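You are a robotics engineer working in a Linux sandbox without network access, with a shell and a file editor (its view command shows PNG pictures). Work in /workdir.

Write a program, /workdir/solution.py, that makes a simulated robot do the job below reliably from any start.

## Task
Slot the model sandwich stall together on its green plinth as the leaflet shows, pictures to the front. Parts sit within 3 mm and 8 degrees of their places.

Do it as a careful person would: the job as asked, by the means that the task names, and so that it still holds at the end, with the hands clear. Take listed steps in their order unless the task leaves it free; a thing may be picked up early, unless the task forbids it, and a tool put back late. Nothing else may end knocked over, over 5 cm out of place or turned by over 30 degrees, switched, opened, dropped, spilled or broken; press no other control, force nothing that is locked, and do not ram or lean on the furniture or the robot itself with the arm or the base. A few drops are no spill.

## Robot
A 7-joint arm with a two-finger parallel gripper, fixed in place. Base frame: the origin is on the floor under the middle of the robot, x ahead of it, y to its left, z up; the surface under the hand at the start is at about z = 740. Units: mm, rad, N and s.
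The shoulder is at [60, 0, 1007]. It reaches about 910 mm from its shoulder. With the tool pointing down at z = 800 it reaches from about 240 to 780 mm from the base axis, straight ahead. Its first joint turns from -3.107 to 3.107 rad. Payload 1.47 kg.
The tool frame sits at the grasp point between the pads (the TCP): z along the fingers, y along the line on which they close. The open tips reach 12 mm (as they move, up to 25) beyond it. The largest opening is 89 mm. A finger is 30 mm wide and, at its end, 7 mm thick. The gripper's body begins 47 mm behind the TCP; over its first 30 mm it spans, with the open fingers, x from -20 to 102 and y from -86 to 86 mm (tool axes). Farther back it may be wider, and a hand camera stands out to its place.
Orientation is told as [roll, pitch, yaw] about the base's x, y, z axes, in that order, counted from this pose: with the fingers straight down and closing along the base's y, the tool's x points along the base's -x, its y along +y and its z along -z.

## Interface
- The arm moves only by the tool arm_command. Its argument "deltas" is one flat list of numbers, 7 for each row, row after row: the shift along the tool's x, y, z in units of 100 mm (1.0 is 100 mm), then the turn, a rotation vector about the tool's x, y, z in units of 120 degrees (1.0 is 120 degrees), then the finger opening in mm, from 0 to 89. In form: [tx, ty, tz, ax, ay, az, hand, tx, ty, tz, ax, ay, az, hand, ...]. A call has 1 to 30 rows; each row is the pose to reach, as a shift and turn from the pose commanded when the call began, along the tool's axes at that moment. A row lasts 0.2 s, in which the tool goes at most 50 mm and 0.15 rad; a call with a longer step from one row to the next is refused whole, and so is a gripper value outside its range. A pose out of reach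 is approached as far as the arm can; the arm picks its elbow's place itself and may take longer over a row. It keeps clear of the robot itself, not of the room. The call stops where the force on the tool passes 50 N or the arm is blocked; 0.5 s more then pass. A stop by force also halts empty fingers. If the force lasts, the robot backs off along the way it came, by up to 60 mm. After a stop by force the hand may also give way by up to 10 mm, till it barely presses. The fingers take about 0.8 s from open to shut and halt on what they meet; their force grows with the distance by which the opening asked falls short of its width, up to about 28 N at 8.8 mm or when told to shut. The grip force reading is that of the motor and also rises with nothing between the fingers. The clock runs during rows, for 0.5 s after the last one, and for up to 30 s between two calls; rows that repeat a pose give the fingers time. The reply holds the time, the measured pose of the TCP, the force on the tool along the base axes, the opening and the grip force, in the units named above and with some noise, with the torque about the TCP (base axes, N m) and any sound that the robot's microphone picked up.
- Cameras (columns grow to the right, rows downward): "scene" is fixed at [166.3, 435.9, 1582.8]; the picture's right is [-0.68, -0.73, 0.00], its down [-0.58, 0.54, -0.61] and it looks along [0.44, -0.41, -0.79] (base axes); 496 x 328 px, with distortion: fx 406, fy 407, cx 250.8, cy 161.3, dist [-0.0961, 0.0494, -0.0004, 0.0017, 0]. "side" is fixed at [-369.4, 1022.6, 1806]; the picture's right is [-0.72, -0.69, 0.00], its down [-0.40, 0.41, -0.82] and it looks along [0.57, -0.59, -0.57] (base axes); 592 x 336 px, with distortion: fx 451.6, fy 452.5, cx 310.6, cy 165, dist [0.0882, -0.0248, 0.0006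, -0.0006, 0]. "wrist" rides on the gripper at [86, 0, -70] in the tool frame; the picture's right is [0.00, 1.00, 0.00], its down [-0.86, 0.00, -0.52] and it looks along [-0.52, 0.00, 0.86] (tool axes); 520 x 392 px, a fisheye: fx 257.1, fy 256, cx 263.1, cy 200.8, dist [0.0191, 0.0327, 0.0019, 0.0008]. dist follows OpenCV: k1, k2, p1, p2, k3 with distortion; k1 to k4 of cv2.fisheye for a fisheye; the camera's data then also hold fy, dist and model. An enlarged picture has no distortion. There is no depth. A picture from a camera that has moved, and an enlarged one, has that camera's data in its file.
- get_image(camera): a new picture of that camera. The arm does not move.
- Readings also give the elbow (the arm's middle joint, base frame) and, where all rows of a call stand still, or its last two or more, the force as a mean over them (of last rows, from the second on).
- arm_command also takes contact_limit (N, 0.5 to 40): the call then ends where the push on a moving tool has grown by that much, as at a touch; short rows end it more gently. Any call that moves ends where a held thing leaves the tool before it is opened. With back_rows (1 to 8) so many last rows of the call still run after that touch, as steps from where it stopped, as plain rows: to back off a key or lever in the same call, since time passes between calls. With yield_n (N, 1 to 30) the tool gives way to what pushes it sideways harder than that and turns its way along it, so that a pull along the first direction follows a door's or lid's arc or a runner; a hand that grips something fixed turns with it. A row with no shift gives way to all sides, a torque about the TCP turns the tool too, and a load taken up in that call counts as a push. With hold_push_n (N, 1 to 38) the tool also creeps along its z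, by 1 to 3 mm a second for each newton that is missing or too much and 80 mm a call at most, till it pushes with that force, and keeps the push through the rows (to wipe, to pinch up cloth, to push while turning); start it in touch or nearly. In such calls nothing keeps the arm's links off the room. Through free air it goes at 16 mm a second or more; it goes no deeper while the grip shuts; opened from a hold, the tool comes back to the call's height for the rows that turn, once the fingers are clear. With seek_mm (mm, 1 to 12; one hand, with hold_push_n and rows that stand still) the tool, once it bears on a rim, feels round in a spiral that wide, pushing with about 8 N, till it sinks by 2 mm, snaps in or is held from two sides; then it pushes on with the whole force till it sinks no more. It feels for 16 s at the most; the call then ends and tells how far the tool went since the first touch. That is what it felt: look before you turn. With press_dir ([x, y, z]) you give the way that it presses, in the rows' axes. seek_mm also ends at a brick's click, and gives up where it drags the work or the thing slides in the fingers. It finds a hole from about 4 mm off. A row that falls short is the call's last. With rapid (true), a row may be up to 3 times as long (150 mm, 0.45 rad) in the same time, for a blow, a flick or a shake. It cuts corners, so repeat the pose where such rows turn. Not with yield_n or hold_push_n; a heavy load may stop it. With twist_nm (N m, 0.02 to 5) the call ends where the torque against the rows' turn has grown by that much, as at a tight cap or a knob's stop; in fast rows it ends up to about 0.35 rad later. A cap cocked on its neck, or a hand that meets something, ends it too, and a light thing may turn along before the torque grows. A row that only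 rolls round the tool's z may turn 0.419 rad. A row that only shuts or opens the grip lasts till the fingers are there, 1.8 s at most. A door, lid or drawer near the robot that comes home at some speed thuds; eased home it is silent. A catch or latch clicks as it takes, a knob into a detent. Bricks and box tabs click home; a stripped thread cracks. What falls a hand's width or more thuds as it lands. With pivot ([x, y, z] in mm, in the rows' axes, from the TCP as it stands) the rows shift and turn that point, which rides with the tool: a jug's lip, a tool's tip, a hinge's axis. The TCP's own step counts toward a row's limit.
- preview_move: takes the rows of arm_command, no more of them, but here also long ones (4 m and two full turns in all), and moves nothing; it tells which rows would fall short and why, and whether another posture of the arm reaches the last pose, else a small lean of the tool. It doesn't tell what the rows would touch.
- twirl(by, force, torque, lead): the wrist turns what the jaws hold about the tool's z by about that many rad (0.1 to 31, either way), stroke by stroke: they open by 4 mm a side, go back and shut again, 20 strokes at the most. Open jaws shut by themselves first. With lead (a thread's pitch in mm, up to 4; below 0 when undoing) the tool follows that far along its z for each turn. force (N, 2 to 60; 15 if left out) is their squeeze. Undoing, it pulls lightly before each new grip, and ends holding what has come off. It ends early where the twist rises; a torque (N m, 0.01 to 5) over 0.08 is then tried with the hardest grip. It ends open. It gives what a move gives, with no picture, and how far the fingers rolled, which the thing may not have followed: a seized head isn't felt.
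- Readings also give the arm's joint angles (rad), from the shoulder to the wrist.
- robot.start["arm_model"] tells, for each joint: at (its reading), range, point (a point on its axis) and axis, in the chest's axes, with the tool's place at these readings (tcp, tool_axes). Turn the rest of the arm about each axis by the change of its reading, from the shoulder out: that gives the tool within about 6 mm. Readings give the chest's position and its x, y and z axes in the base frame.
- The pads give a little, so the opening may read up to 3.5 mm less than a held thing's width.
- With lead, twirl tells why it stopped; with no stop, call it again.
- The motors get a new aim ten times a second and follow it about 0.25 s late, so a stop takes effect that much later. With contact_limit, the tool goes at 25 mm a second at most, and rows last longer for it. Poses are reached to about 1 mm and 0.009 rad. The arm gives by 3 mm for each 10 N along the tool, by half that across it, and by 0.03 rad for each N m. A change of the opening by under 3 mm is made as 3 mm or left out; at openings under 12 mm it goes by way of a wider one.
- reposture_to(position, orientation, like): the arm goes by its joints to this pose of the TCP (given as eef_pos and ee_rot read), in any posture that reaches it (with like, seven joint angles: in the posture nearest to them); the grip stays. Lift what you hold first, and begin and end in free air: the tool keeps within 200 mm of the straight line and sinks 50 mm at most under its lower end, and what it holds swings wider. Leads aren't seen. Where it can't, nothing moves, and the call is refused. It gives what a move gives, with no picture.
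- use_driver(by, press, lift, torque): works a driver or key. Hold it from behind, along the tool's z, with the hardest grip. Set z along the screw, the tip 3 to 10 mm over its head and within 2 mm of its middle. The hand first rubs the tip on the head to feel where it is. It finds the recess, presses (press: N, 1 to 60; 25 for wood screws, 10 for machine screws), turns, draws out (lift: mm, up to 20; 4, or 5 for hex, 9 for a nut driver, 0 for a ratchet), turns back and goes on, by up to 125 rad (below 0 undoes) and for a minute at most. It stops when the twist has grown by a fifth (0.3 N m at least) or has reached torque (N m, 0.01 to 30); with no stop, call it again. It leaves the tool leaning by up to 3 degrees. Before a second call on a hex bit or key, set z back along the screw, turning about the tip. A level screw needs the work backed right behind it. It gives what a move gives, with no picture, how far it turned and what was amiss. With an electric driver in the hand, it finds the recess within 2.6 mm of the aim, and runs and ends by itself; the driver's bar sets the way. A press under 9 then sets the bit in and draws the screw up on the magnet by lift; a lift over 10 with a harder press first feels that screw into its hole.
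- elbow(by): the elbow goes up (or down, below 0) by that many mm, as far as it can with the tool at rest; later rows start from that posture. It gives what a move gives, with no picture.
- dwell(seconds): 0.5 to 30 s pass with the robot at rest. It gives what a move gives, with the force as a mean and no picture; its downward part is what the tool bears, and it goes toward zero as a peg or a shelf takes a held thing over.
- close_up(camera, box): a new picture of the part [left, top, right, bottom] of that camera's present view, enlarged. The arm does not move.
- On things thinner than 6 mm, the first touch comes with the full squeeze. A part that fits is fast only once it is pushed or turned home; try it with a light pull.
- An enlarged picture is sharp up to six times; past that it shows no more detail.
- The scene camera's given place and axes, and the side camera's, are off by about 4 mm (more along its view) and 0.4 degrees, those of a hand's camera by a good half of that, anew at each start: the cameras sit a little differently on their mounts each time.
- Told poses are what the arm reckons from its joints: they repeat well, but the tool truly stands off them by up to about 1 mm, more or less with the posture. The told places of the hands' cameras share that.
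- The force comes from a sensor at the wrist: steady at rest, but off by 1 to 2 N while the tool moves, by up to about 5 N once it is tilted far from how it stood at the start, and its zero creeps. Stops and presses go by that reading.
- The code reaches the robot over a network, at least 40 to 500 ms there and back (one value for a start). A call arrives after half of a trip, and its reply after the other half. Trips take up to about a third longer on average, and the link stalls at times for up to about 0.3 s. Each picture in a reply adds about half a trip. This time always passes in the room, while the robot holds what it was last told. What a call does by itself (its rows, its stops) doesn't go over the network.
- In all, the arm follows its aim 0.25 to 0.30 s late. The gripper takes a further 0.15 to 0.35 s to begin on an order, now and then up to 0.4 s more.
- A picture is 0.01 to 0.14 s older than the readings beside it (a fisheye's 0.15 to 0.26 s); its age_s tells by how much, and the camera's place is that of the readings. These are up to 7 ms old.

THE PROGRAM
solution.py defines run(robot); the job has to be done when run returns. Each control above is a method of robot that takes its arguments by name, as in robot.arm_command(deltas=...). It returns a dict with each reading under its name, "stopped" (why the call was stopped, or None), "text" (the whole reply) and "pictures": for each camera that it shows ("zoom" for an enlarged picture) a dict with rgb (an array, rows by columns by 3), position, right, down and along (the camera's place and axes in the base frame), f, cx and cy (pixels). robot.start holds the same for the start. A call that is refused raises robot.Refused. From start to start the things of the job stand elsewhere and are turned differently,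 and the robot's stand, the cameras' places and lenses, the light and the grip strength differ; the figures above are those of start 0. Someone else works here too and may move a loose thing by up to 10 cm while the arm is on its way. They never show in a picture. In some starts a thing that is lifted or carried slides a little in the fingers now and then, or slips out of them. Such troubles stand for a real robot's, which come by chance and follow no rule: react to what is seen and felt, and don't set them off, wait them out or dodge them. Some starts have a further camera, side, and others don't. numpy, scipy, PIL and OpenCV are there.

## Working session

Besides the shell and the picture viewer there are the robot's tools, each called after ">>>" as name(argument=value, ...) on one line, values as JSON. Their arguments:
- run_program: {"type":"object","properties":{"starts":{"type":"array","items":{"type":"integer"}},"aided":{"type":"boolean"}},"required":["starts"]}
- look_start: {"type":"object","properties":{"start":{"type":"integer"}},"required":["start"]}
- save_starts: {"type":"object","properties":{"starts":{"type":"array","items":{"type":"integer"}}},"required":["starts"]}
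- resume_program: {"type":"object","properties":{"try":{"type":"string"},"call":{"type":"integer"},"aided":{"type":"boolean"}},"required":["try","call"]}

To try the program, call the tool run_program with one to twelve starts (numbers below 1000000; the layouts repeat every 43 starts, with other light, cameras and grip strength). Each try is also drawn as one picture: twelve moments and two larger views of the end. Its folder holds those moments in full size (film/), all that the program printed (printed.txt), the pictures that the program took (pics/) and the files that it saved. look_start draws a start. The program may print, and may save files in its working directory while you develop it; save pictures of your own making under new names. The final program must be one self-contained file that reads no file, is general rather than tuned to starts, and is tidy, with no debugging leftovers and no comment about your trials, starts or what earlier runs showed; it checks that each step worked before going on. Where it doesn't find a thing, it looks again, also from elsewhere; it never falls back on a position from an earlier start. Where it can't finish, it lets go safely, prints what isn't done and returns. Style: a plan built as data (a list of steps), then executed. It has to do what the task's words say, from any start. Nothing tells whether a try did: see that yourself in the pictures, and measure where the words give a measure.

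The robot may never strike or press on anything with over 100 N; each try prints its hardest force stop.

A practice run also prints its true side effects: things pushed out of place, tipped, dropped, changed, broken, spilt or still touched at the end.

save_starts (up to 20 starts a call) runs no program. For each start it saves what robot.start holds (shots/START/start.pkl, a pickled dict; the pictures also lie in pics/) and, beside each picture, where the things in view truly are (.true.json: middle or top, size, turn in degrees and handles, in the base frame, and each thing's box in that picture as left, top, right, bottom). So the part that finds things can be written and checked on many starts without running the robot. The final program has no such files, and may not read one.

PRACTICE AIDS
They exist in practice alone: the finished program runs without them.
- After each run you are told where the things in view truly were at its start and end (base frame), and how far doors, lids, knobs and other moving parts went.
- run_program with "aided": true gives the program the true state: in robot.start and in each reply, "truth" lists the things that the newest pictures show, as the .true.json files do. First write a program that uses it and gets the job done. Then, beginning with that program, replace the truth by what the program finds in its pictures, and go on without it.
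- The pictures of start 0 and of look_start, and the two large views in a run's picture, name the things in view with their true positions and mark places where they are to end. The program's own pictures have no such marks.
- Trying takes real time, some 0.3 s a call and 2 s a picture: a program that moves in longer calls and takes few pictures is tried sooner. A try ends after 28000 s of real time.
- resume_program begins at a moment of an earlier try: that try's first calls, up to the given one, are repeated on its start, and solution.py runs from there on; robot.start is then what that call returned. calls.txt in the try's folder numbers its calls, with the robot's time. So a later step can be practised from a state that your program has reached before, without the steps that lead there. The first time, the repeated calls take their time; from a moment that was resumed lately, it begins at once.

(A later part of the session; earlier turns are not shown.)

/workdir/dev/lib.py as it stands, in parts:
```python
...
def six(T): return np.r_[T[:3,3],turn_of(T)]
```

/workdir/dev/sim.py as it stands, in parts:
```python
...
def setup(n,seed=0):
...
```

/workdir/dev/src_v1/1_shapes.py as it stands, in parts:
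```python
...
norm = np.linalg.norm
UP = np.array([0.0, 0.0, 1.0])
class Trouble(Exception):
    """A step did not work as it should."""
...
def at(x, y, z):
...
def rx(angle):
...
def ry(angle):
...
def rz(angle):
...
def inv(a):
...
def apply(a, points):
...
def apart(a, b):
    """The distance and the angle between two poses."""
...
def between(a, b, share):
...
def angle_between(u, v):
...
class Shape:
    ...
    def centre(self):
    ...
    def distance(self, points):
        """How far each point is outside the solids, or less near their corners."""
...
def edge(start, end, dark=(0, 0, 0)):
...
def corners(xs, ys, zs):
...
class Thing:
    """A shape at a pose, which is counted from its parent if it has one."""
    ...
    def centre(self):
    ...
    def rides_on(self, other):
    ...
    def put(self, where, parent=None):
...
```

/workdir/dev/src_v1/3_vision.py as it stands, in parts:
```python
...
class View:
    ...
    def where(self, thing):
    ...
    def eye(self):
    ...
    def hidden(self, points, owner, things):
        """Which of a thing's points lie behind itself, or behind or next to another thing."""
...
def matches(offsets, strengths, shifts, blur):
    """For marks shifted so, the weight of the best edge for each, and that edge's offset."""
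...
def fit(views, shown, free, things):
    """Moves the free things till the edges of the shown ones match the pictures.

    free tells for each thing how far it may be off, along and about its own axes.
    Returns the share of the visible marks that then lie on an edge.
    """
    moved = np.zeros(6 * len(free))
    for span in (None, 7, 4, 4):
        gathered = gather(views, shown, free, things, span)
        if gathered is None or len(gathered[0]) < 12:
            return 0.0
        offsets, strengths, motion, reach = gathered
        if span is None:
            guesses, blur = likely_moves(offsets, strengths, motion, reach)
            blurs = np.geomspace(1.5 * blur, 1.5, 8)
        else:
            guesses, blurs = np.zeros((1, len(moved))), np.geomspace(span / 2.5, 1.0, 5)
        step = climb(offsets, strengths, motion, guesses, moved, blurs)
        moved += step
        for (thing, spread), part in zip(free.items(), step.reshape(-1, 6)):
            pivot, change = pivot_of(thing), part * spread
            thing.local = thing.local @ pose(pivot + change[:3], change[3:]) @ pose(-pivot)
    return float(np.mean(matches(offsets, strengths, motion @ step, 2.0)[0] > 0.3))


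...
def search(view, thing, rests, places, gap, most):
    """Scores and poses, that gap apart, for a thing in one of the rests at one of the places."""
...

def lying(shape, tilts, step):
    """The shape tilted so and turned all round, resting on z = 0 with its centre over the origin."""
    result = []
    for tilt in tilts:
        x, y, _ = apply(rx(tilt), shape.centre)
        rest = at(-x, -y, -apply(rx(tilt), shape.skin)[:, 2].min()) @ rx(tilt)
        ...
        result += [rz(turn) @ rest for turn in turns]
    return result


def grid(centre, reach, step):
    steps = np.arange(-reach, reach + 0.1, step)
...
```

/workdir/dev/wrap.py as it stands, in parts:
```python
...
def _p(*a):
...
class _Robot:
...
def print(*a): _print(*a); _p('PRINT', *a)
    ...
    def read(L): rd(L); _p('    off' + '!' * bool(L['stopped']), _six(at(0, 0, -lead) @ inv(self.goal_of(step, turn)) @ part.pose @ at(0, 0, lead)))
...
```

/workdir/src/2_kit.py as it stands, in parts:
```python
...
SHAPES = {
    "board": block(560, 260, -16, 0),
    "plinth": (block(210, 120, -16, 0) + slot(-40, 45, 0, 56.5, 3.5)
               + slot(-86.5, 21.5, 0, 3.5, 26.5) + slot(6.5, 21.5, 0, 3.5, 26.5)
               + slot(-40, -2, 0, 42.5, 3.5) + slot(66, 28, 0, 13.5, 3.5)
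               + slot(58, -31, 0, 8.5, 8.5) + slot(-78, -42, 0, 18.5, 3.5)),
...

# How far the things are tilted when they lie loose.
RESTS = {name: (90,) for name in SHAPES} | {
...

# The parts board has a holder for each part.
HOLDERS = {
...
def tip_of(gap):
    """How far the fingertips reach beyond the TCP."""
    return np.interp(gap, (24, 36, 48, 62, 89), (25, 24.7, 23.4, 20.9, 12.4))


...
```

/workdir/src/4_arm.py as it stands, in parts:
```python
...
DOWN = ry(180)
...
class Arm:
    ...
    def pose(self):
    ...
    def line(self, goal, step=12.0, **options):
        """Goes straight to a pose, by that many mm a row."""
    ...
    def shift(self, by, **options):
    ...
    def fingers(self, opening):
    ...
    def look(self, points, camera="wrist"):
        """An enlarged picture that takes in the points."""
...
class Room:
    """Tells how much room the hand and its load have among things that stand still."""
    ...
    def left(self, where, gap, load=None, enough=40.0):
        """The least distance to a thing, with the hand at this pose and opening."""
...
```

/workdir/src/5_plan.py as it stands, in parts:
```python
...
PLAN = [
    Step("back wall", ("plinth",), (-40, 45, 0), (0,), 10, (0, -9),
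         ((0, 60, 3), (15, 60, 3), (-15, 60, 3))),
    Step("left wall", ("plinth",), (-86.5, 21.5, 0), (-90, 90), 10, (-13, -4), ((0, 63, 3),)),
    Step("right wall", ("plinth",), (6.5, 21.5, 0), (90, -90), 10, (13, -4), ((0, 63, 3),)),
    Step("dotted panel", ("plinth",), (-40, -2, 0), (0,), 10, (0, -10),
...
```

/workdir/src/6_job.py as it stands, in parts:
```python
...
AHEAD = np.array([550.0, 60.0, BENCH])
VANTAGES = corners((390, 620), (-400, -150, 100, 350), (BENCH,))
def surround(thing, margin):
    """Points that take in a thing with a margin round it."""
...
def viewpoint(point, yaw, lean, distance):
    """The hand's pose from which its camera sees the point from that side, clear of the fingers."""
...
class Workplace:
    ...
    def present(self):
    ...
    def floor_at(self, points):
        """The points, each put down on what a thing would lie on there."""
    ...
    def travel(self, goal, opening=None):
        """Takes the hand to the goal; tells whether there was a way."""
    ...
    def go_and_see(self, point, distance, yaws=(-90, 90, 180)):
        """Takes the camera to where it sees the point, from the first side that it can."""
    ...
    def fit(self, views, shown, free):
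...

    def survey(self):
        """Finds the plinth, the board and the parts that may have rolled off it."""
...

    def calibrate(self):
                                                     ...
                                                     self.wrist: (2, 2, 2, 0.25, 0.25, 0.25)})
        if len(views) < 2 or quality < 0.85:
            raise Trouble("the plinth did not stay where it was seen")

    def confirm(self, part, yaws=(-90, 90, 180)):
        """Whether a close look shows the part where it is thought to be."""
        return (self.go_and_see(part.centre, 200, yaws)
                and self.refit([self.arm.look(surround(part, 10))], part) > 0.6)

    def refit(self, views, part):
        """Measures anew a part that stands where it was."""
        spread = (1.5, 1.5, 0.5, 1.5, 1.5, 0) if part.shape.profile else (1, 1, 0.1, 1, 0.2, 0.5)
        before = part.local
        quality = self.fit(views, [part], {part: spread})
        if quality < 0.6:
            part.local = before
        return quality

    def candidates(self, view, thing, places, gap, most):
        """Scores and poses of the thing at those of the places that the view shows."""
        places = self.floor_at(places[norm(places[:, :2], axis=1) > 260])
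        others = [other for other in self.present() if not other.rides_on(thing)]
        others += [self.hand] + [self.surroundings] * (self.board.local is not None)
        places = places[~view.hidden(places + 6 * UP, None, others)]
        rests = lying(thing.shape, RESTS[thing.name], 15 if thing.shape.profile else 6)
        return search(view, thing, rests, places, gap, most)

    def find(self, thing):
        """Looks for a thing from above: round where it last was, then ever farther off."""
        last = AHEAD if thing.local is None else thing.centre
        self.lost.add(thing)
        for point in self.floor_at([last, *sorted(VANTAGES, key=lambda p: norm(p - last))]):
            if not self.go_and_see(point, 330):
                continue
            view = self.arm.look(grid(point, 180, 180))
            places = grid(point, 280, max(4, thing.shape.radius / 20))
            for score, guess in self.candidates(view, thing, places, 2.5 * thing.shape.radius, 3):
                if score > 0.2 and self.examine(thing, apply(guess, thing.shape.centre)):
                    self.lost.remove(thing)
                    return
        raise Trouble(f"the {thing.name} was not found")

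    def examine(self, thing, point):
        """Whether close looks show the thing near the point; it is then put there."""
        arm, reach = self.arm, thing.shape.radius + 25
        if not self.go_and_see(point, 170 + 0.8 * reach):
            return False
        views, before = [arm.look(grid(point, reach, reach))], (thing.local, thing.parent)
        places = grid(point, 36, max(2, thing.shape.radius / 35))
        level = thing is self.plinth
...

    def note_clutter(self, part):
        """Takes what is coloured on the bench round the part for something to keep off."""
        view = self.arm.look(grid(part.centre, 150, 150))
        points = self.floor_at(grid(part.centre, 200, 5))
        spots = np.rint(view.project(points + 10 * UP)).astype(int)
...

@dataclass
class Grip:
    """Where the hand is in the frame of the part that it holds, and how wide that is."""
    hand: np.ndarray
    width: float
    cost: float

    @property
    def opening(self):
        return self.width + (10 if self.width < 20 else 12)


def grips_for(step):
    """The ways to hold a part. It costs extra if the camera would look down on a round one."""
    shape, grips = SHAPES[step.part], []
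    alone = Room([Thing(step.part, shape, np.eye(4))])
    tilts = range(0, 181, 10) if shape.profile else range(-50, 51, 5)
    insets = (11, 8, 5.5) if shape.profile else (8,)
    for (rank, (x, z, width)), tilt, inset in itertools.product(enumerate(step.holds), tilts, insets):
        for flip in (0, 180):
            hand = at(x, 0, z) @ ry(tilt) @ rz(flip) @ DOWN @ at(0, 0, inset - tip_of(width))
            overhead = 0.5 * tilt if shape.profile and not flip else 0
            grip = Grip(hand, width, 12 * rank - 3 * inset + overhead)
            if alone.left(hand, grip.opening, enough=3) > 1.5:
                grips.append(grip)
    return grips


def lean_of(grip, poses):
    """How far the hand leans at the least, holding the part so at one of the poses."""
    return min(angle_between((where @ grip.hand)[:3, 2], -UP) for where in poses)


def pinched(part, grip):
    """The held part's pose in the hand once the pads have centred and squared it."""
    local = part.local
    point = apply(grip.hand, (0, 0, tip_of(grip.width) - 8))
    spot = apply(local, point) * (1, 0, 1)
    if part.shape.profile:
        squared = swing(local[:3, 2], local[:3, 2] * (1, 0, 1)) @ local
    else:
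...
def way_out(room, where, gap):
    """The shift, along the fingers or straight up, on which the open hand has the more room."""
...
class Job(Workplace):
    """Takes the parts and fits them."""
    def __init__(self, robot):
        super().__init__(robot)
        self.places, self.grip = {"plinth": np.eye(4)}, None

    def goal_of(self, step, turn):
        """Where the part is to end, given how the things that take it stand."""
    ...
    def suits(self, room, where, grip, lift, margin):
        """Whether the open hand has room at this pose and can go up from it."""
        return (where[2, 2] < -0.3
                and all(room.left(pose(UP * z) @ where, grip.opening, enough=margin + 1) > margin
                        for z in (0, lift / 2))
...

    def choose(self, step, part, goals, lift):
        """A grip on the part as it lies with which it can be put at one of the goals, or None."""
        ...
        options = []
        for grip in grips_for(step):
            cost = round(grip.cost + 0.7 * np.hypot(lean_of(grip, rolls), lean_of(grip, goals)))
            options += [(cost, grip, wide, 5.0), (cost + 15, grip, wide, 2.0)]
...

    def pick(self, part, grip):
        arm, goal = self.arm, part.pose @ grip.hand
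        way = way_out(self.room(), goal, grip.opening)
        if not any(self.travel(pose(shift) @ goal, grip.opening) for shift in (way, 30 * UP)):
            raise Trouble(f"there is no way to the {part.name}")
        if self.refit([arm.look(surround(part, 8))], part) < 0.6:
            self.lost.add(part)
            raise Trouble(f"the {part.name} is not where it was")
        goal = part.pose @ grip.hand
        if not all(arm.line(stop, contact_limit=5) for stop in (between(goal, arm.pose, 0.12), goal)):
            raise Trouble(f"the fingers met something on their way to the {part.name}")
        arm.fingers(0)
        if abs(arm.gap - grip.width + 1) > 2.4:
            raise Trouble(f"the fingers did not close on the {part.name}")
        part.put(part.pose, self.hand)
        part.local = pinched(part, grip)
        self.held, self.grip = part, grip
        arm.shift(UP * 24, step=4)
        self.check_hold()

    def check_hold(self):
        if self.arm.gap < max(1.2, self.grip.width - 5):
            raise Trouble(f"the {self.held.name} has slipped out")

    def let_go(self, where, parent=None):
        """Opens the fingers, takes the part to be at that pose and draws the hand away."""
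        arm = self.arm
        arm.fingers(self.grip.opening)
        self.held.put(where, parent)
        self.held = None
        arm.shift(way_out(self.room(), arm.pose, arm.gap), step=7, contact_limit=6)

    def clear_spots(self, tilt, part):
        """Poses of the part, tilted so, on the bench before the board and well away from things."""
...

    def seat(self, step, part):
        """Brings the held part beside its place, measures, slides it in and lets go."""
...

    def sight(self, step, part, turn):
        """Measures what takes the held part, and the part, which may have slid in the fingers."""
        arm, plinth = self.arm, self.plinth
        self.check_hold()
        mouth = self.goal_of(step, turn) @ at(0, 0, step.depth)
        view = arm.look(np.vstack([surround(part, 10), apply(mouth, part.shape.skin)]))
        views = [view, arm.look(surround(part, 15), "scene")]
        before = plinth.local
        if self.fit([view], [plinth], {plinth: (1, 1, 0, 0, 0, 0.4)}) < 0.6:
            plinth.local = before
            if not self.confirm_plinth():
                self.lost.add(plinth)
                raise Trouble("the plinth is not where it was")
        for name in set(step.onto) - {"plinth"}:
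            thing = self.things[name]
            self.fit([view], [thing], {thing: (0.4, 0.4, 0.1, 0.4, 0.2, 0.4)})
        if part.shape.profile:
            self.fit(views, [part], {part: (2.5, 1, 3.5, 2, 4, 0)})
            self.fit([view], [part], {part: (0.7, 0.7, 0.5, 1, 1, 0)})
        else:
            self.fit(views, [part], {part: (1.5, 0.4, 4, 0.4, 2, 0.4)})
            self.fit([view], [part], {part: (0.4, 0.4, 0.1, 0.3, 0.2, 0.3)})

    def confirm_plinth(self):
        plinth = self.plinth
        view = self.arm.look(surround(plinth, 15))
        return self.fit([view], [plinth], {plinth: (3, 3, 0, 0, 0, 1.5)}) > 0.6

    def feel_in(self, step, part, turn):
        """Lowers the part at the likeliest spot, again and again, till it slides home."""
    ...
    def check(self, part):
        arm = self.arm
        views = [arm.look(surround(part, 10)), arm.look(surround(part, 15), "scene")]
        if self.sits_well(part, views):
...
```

```bash
cd /workdir && python3 - <<'E'
def sub(path, *pairs):
    s=open(path).read()
    for a,b in pairs:
        assert s.count(a)==1, (path, s.count(a), a[:70])
        s=s.replace(a,b)
    open(path,'w').write(s)
def cut(path, start, end, new):
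    s=open(path).read(); a=s.index(start); b=s.index(end,a) if end else len(s)
    open(path,'w').write(s[:a]+new+s[b:])
import inspect
open('dev/ed.py','w').write('''def sub(path, *pairs):
    path='/workdir/'+path; s=open(path).read()
    for a,b in pairs:
        assert s.count(a)==1, (path, s.count(a), a[:70])
        s=s.replace(a,b)
    open(path,'w').write(s)
def cut(path, start, end, new):
    path='/workdir/'+path; s=open(path).read(); a=s.index(start); b=s.index(end,a) if end else len(s)
    open(path,'w').write(s[:a]+new+s[b:])
''')
cut('src/2_kit.py','# How far the things are tilted when they lie loose.','# The parts board has a holder','''# The ways in which loose things come to rest, as (tilt about x, after a turn about y):
# on a level floor, and leaning on something.
RESTS = {name: [(90, 0)] for name in SHAPES} | {
    "plinth": [(0, 0)], "counter": [(0, 0)], "roof": [(-9, 0)],
    "table": [(76, 0), (180, 0)], "parasol": [(51, 0), (67, 0), (144, 0)]}
PROPPED = {name: [(0, 0), (0, 90), *itertools.product((72,), range(0, 360, 45)),
                  *itertools.product((52, 32, 12), range(0, 360, 90))] for name in SHAPES} | {
    "plinth": [],
    "counter": [(90, 0), (25, 0), (55, 0), (0, 15), (0, 35), (0, 60), (90, 20)],
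    "roof": [(180, 0), *itertools.product((-35, -10, 15), (-30, -12, 0, 12, 30))],
    "table": [(tilt, 0) for tilt in (0, 25, 50, 105, 130, 155)],
    "parasol": [(tilt, 0) for tilt in (25, 90, 115, 170)]}

# The ways in which a part may be put down for a new grip, the most useful first.
STOPOVERS = {name: [[(0, 0)], [(0, 90), (0, -90)], [(90, 0), (-90, 0)]] for name in SHAPES} | {
    "counter": [[(0, 0)], [(90, 0), (-90, 0)]], "roof": [[(-9, 0)]],
    "table": [[(0, -100)]], "parasol": [[(0, -67)]]}

# Where the pads may take a plate by its edges: (x, z, angle from x of the line between them, width).
SIDE_EDGES = [(0, 62, 0, 42), (0, 37, 0, 42), (0, 12, 0, 42), (17.5, 37, 90, 74)]
TREE_EDGES = [(0, 42, 0, 48), (0, 12, 0, 19)]
EDGE_HOLDS = {
    "back wall": [(40, 37, 90, 74), (0, -4, 0, 56)],
    "left wall": SIDE_EDGES, "right wall": SIDE_EDGES,
    "dotted panel": [(38, 16, 90, 32), (0, 14, 90, 48)],
    "sign": [(0, 24, 0, 62), (0, 10, 0, 62), (22, 16, 90, 32), (0, 11, 90, 42)],
    "dark tree": TREE_EDGES, "pale tree": TREE_EDGES,
    "chalkboard": [(0, 34, 0, 28), (0, 8, 0, 28), (0, 15, 90, 50)],
}

''')
sub('src/2_kit.py',("(24, 36, 48, 62, 89), (25, 24.7, 23.4, 20.9, 12.4)","(24, 36, 48, 62, 76, 89), (25, 24.7, 23.4, 20.9, 17.2, 12.4)"))
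sub('src/3_vision.py',("""    return float(np.mean(matches(offsets, strengths, motion @ step, 2.0)[0] > 0.3))""",
"""    weights = matches(offsets, strengths, motion @ step, 1.8)[0]
    return float(np.mean(weights > 0.3) + np.mean(np.minimum(weights, 1))) / 2"""),
("Returns the share of the visible marks that then lie on an edge.","Returns how well the visible marks then lie on edges, from 0 to 1."))
cut('src/3_vision.py','def lying(','def grid(','''def lying(shape, rests, step):
    """The shape in those rests, turned all round, on z = 0 with its centre over the origin."""
    result = []
    for tilt, spin in rests:
        turned_so = rx(tilt) @ ry(spin)
        x, y, _ = apply(turned_so, shape.centre)
        rest = at(-x, -y, -apply(turned_so, shape.skin)[:, 2].min()) @ turned_so
        alike = shape.profile and abs(rest[2, 2]) > 0.99
        result += [rz(turn) @ rest for turn in range(0, 1 if alike else 360, step)]
    return result


''')

cut('src/6_job.py','    def survey(self):','    def survey(self):','''    def best_fit(self, views, thing, guesses, spread):
        """Fits a thing from each guess at its local pose, keeps the best and tells its quality."""
        tried = [(0.0, thing.local)]
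        for thing.local in guesses:
            tried.append((self.fit(views, [thing], {thing: spread}), thing.local))
        quality, thing.local = max(tried, key=lambda item: item[0])
        return quality

    def overview(self, points):
        """The scene camera's view of the points, and how well it could be aligned on the plinth."""
        view = self.arm.look(points, "scene")
        before = view.camera.local
        quality = self.fit([view], [self.plinth], {view.camera: (1, 1, 0.5, 0, 0, 0.05)})
        if quality < 0.6:
            view.camera.local = before
        return view, quality

''')
cut('src/6_job.py','    def refit(self, views, part):','    def note_clutter','''    def refit(self, views, part):
        """Measures anew a part that stands where it was."""
        spread = (1.5, 1.5, 0.5, 1.5, 1.5, 0) if part.shape.profile else (1, 1, 0.2, 0.8, 0.2, 0.5)
        before = part.local
        quality = self.fit(views, [part], {part: spread})
        if quality < 0.55:
            part.local = before
        return quality

    def candidates(self, view, thing, rests, places, gap, most):
        """Scores and poses of the thing at those of the places that the view shows."""
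        others = [other for other in self.present() if not other.rides_on(thing)]
        others += [self.hand] + [self.surroundings] * (self.board.local is not None)
        places = places[norm(places[:, :2], axis=1) > 260]
        places = places[~view.hidden(places + 6 * UP, None, others)]
        step = 15 if thing.shape.profile else 6 if len(rests) < 4 else 10
        return search(view, thing, lying(thing.shape, rests, step), places, gap, most)

    def find(self, thing, guesses=()):
        """Looks for a thing: at the guesses, round where it last was, then ever farther off."""
        last = AHEAD if thing.local is None else thing.centre
        self.lost.add(thing)
        if any(self.examine(thing, apply(guess, thing.shape.centre), guess) for guess in guesses):
            return
        for point in self.floor_at([last, *sorted(VANTAGES, key=lambda p: norm(p - last))]):
            if not self.go_and_see(point, 330):
                continue
            view = self.arm.look(grid(point, 180, 180))
            places = self.floor_at(grid(point, 280, max(4, thing.shape.radius / 20)))
            found = self.candidates(view, thing, RESTS[thing.name], places, 2 * thing.shape.radius, 3)
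            if any(score > 0.1 and self.examine(thing, apply(guess, thing.shape.centre))
                   for score, guess in found):
                return
        raise Trouble(f"the {thing.name} was not found")

    def examine(self, thing, point, guess=None):
        """Whether close looks from two sides show the thing near the point; it is then put there."""
        reach, views, before = thing.shape.radius + 30, [], (thing.local, thing.parent)
        for yaws in ((-90, 90), (180, 135, -135)):
            if self.go_and_see(point, 170 + 0.8 * reach, yaws):
                views.append(self.arm.look(grid(point, reach, reach)))
        spread = (3, 3, 4, 5, 5, 4)
        if thing is self.plinth:
            spread = (4, 4, 10 * (self.board.local is None), 0, 0, 3)
        places = self.floor_at(grid(point, 36, max(2.4, thing.shape.radius / 35)))
        levels = np.unique(self.floor_at(grid(point, reach, reach / 4))[:, 2])
        stacked = np.vstack([places * (1, 1, 0) + level * UP for level in levels])
        thing.put(guess)
        for rests, places, enough in ((RESTS, places, 0.8), (PROPPED, stacked, 0.68)):
            guesses = [thing.local] * (thing.local is not None)
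            for view in views if guess is None else ():
                guesses += [g for _, g in self.candidates(view, thing, rests[thing.name], places, 12, 4)]
            if views and self.best_fit(views, thing, guesses, spread) > enough:
                self.lost.remove(thing)
                self.note_clutter(thing)
                return True
        thing.local, thing.parent = before
        return False

''')
sub('src/6_job.py',("""        view = self.arm.look(grid(part.centre, 150, 150))
""","""        if part is self.plinth or part.centre[2] > self.board.pose[2, 3] + 25:
            return
        view = self.arm.look(grid(part.centre, 150, 150))
"""),("self.refit([self.arm.look(surround(part, 10))], part) > 0.6","self.refit([self.arm.look(surround(part, 10))], part) > 0.55"),
("if len(views) < 2 or quality < 0.85:","if len(views) < 2 or quality < 0.8:"))
cut('src/6_job.py','@dataclass\nclass Grip','def lean_of','''@dataclass
class Grip:
    """Where the hand is in the frame of the part that it holds, and how wide that is.

    A grip by a plate's edges tells the pose in which the fingertips are level with its near face.
    """
    hand: np.ndarray
    width: float
    cost: float
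    by_edges: bool = False

    @property
    def opening(self):
        return self.width + (10 if self.width < 10 else 12)

    @property
    def sunk(self):
        """The hand's pose with the fingertips all the way down."""
        return at(0, 3 * np.sign(self.hand[1, 2]) * self.by_edges, 0) @ self.hand


@functools.lru_cache(maxsize=None)
def grips_for(step):
    """The ways to hold a part. It costs extra if the camera would look down on the parasol."""
    shape, grips = SHAPES[step.part], []
    tilts = range(0, 181, 10) if shape.profile else [*range(-50, 51, 5), -135, -90, 90, 135]
    insets = (11, 8, 5.5) if shape.profile else (8,)
    for (rank, (x, z, width)), tilt, inset, flip in itertools.product(
            enumerate(step.holds), tilts, insets, (0, 180)):
        hand = at(x, 0, z) @ ry(tilt) @ rz(flip) @ DOWN @ at(0, 0, inset - tip_of(width))
        overhead = 0.5 * tilt if step.part == "parasol" and not flip else 0
        grips.append(Grip(hand, width, 12 * rank - 3 * inset + overhead))
    for (rank, (x, z, angle, width)), lean, face, flip in itertools.product(
            enumerate(EDGE_HOLDS.get(step.part, ())), (0, 25, -25, 40, -40, 50, -50), (0, 180), (0, 180)):
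        for side in {x, -x}:
            hand = at(side, 0, z) @ ry(angle) @ rx(face) @ at(0, -1.5, 0) @ rx(lean - 90) @ rz(flip + 90)
            corner = 13.5 * np.sign(round(hand[1, 0] * hand[1, 2], 3))
            grips.append(Grip(hand @ at(-corner, 0, -tip_of(width)), width, 40 + 8 * rank, True))
    alone = Room([Thing(step.part, shape, np.eye(4))])
    return [grip for grip in grips if alone.left(grip.sunk, grip.opening, enough=3) > 1.5]


''')
sub('src/6_job.py',("""    point = apply(grip.hand, (0, 0, tip_of(grip.width) - 8))
""","""    point = apply(grip.hand, (0, 0, tip_of(grip.width) - 8))
"""),
("""    def choose(self, step, part, goals, lift):""","""    def choose(self, grips, part, goals, lift):"""),
("""        for grip in grips_for(step):
            cost""","""        for grip in grips:
            cost"""),
("""        return (where[2, 2] < -0.3
""","""        return (where[2, 2] < -0.3 and where[2, 0] > -0.72
"""))
cut('src/6_job.py','    def pick(self','    def check_hold','''    def pick(self, part, grip):
        arm, goal = self.arm, part.pose @ grip.hand
        way = way_out(self.room(), goal, grip.opening)
        if not any(self.travel(pose(shift) @ goal, grip.opening) for shift in (way, 30 * UP, 60 * UP)):
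            raise Trouble(f"there is no way to the {part.name}")
        if self.refit([arm.look(surround(part, 8))], part) < 0.55:
            self.lost.add(part)
            raise Trouble(f"the {part.name} is not where it was")
        goal = part.pose @ grip.hand
        if not all(arm.line(stop, contact_limit=5) for stop in (between(goal, arm.pose, 0.12), goal)):
            raise Trouble(f"the fingers met something on their way to the {part.name}")
        if grip.by_edges:
            self.reach_down(part.pose[:3, :3] @ (grip.sunk - grip.hand)[:3, 3] / 3, grip)
        arm.fingers(0)
        if not max(1.2, grip.width - 4.5) < arm.gap < grip.width + 1.5:
            self.lost.add(part)
            raise Trouble(f"the fingers did not close on the {part.name}")
        self.held, self.grip, self.guesses = part, grip, [part.pose]
        part.put(part.pose, self.hand)
        part.local = pinched(part, grip)
        arm.shift(UP * 24, step=4, contact_limit=12)
        self.check_hold()

    def reach_down(self, way, grip):
        """Feels for what a plate lies on, and leaves room for the fingers to lengthen as they close."""
        arm = self.arm
        if not arm.shift(way * 9, step=1.5, contact_limit=2):
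            arm.line(arm.pose @ at(0, 0, tip_of(grip.opening) - tip_of(grip.width)))

''')
cut('src/6_job.py','    def clear_spots','    def seat(','''    def clear_spots(self, part, rests):
        """Poses of the part, resting so, on the bench before the board and well away from things."""
        others = [thing for thing in self.present() + self.clutter if thing is not part]
        points = self.floor_at(apply(self.board.pose, corners(range(-200, 201, 50), (-235,), (0,))))
        room = np.min([other.shape.distance(apply(inv(other.pose), points + 8 * UP)) for other in others], 0)
        order = np.argsort(norm(points - part.centre, axis=1) - 10 * np.minimum(room, 100))
        return [pose(point) @ rest for point in points[order[:2]] for rest in lying(part.shape, rests, 30)]

    def put_down(self, spots):
        """Lowers the held part at the nearest of the poses that suits, till it touches."""
        arm, part, room = self.arm, self.held, self.room()
        spots = sorted(spots, key=lambda spot: apart(spot, part.pose)[1])
        for margin, spot in itertools.product((5.0, 1.0, -3.0), spots):
            goal = spot @ inv(part.local)
            if self.suits(room, goal, self.grip, 25, margin) and self.travel(pose(25 * UP) @ goal):
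                break
        else:
            raise Trouble(f"there is no place to put the {part.name} down")
        arm.line(pose(15 * UP) @ goal)
        arm.shift(-24 * UP, step=2, contact_limit=2, rest=0)
        self.check_hold()
        self.let_go(pose((part.centre - apply(spot, part.shape.centre)) * (1, 1, 0)) @ spot)
        self.guesses = []
        if not self.confirm(part):
            self.lost.add(part)

    def fetch(self, step, part):
        """Takes the part so that it can go in, putting it down for a new grip as often as needed."""
        grips = grips_for(step)
        for _ in range(5):
            if part in self.lost:
                self.find(part)
            goals = [self.goal_of(step, turn) for turn in step.turns]
            grip = self.choose([g for g in grips if not g.by_edges], part, goals, step.depth + 8)
            if grip is not None:
                return self.pick(part, grip)
            for rests in STOPOVERS[part.name]:
                spots = self.clear_spots(part, rests)
                grip = self.choose(grips, part, spots, 25)
                if grip is not None:
                    break
            else:
                break
            self.pick(part, grip)
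            self.put_down(spots)
        raise Trouble(f"there is no way to hold the {part.name}")

''')
cut('src/6_job.py','    def sight(','    def feel_in','''    def sight(self, step, part, turn):
        """Measures what takes the held part, and the part, which may have slid in the fingers."""
        arm, plinth = self.arm, self.plinth
        self.check_hold()
        mouth = self.goal_of(step, turn) @ at(0, 0, step.depth)
        view = arm.look(np.vstack([surround(part, 10), apply(mouth, part.shape.skin)]))
        before = plinth.local
        seen = self.fit([view], [plinth], {plinth: (1, 1, 0, 0, 0, 0.4)}) > 0.7
        if not seen:
            plinth.local = before
        scene, quality = self.overview(np.vstack([surround(part, 15), surround(plinth, 0)]))
        if not seen and quality < 0.6:
            self.lost.add(plinth)
            raise Trouble("the plinth is not where it was")
        for name in set(step.onto) - {"plinth"}:
            thing = self.things[name]
            self.fit([view], [thing], {thing: (0.4, 0.4, 0.1, 0.4, 0.2, 0.4)})
        slid = [inv(arm.pose) @ pose(-by * UP) @ part.pose for by in (0, 4, 8)]
        if part.shape.profile:
            self.best_fit([view, scene], part, slid, (2.5, 1, 2.5, 2, 4, 0))
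            self.fit([view], [part], {part: (0.7, 0.7, 0.5, 1, 1, 0)})
        else:
            self.best_fit([view, scene], part, slid, (1.2, 0.4, 2.5, 0.4, 2.5, 0.4))
            self.fit([view], [part], {part: (0.4, 0.4, 0.1, 0.3, 0.2, 0.3)})

''')
sub('src/6_job.py',("""        self.places, self.grip = {"plinth": np.eye(4)}, None""","""        self.places, self.grip, self.guesses = {"plinth": np.eye(4)}, None, []"""),
("""        views = [arm.look(surround(part, 10)), arm.look(surround(part, 15), "scene")]""","""        views = [arm.look(surround(part, 10)), self.overview(surround(self.plinth, 40))[0]]"""))
E
cat > dev/drop.py <<'E'

_DROP = dict(p=0.3, parts=None, left=3)
_seat0 = Job.seat
def _seat(self, step, part):
    rng = _DROP.setdefault('rng', np.random.default_rng(int(abs(self.arm.lenses['scene']['f'] * 1000))))
    hit = (part.name in _DROP['parts'] if _DROP['parts'] else rng.random() < _DROP['p']) and _DROP['left'] > 0 and part.name not in _DROP.setdefault('done', set())
    if hit:
        arm = self.arm; f0 = arm.follow; _DROP['left'] -= 1; _DROP['done'].add(part.name)
        def follow(path, **k):
            del arm.follow; n = rng.integers(1, len(path)); f0(path[:n], rest=0)
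            _p('INJECT DROP', part.name, part.centre); arm.fingers(arm.gap + 8); arm.fingers(0); arm.stopped = 'dropped for practice'; return False
        arm.follow = follow
    return _seat0(self, step, part)
Job.seat = _seat
E
cat dev/drop.py > dev/x.py; cat >> dev/x.py <<'E'
_DROP.update(parts=['back wall', 'left wall'])
PLAN[:] = PLAN[:2]
_sv = Job.survey
def _survey(self):
    _sv(self)
    for X in (-190, 190):
        p = apply(self.board.pose, (X, -30, 20))
        if self.travel(viewpoint(p, 180, 0, 260) @ at(0, 0, 0)) : pass
        g = pose(p) @ rz(180) @ ry(25) @ DOWN @ pose(-(np.array([86, 0, -70]) + 260 * np.array([-0.26, 0, 0.966])))
        if self.travel(g): self.arm.look(grid(p, 120, 120))
Job.survey = _survey
E
./build.sh dev/x.py; cd dev; cat > d5.py <<'E'
from sim import *
r,j=setup(2)
def find(t): j.lost.discard(t)
j.find=find; j.confirm=lambda p:True; j.reach_down=lambda w,g:j.arm.shift(3*w); j.overview=lambda p:(None,1)
pk=j.pick
def pick(part,grip):
    r.width=grip.width; print('   pick',six(part.pose).round(0),'edges' if grip.by_edges else 'faces',grip.width,apply(grip.hand,(0,0,20)).round(),'lean',round(angle_between((part.pose@grip.hand)[:3,2],-UP))); pk(part,grip)
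j.pick=pick
for st in PLAN:
    part=j.things[st.part]; t0=time.time(); print(st.part,len(grips_for(st)))
    if st.part in EDGE_HOLDS: part.put(at(400,200,740)@lying(part.shape,[(90,0)],70)[1])
    if st.part=='table': part.put(at(400,200,740)@lying(part.shape,[(180,0)],70)[0])
    j.fetch(st,part); j.seat(st,part); print('   cpu',round(time.time()-t0,1))
E
python3 d5.py
```

```text
1643 solution.py
back wall 194
   pick [370. 211. 742.  78.  54.  54.] edges 74 [-28.   8.  37.] lean 40
   (no ik) [374.71 180.48 820.05 -26.12  45.23  56.  ]
   (no ik) [374.71 180.48 820.05 -26.12  45.23  56.  ]
   pick [332. 181. 788.  24.  88. -24.] faces 3 [ 2.  0. 58.] lean 40
   cpu 2.7
left wall 166
   pick [367. 212. 742.  78.  54.  54.] edges 42 [-0. 14. 56.] lean 50
   pick [360. 215. 750.   0.   0.  60.] faces 3 [ 0.  0. 60.] lean 0
   cpu 1.9
right wall 166
   pick [367. 212. 742.  78.  54.  54.] edges 42 [-0. 11. 26.] lean 25
   pick [360. 215. 750.   0.   0.  60.] faces 3 [ 0.  0. 60.] lean 0
   cpu 2.0
dotted panel 227
   pick [387. 205. 742.  78.  54.  54.] edges 32 [-31.  14.  16.] lean 40
   pick [346. 215. 788.   0.  90.   0.] faces 3 [ 1.  0. 29.] lean 70
   cpu 8.9
counter 50
   pick [680. -10. 766.   0.   0. -90.] faces 24 [0. 0. 2.] lean 0
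   cpu 0.9
roof 8
   pick [680. 117. 772.   0.   0. -90.] faces 13 [ 0.  0. 10.] lean 0
   cpu 0.8
sign 158
   pick [390. 204. 742.  78.  54.  54.] edges 32 [15. 14. 16.] lean 40
   pick [350. 220. 771. 110. -30. 110.] faces 3 [-2.  0. 18.] lean 50
   cpu 2.9
dark tree 152
   pick [371. 210. 742.  78.  54.  54.] edges 48 [ 0.  5. 42.] lean 0
   pick [333. 230. 742.  81.  47.  47.] edges 48 [-0. 10. 31.] lean 25
   pick [360. 215. 750.   0.   0.  60.] faces 3 [ 0.  0. 41.] lean 0
   cpu 4.9
pale tree 152
   pick [366. 212. 742.  78.  54.  54.] edges 48 [-0. 10. 31.] lean 25
   pick [360. 215. 740.  -0.  -0. -90.] faces 3 [20.  0. 47.] lean 0Traceback (most recent call last):
  File "/workdir/dev/d5.py", line 13, in <module>
    j.fetch(st,part); j.seat(st,part); print('   cpu',round(time.time()-t0,1))
    ~~~~~~~^^^^^^^^^
  File "/workdir/src/6_job.py", line 439, in fetch
    return self.pick(part, grip)
           ~~~~~~~~~^^^^^^^^^^^^
  File "/workdir/dev/d5.py", line 7, in pick
    r.width=grip.width; print('   pick',six(part.pose).round(0),'edges' if grip.by_edges else 'faces',grip.width,apply(grip.hand,(0,0,20)).round(),'lean',round(angle_between((part.pose@grip.hand)[:3,2],-UP))); pk(part,grip)
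                                                                                                                                                                                                                  ~~^^^^^^^^^^^
  File "/workdir/src/6_job.py", line 367, in pick
    raise Trouble(f"there is no way to the {part.name}")
lib.Trouble: there is no way to the pale tree
```

```bash
cd /workdir; ls; wc -l src/*.py dev/*.py; cat build.sh
```

```text
build.sh
dev
m.png
m2.png
pics
runs
shots
solution.py
src
start0
tru.py
   288 src/1_shapes.py
   120 src/2_kit.py
   290 src/3_vision.py
   206 src/4_arm.py
    42 src/5_plan.py
   588 src/6_job.py
    22 dev/b1.py
    52 dev/base.py
    11 dev/d1.py
     9 dev/d2.py
    13 dev/d3.py
     7 dev/d4.py
    13 dev/d5.py
    14 dev/drop.py
     9 dev/ed.py
    40 dev/fit0.py
    17 dev/g1.py
    35 dev/kin0.py
    18 dev/kin_only.py
    16 dev/lib.py
    10 dev/m2.py
     4 dev/m3.py
     5 dev/m4.py
    17 dev/m5.py
    23 dev/meas.py
     2 dev/only.py
    18 dev/rv.py
    16 dev/s2.py
    11 dev/s3.py
    14 dev/show.py
    52 dev/sim.py
    24 dev/survey.py
    31 dev/t1.py
    22 dev/t2.py
    26 dev/t3.py
    15 dev/v0.py
    21 dev/v1.py
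    24 dev/v10.py
    14 dev/v11.py
    11 dev/v2.py
    17 dev/v3.py
     6 dev/v4.py
     9 dev/v5.py
    11 dev/v6.py
     6 dev/v7.py
     6 dev/v8.py
     5 dev/v9.py
    84 dev/wrap.py
    25 dev/x.py
  2339 total
#!/bin/bash
# ./build.sh [final | extra.py]
cd /workdir; cat src/[0-9]*.py > solution.py
if [ "$1" != final ]; then [ -n "$1" ] && cat "$1" >> solution.py; cat dev/wrap.py >> solution.py; fi
python3 -c "import ast;ast.parse(open('/workdir/solution.py').read())" && wc -l solution.py
```

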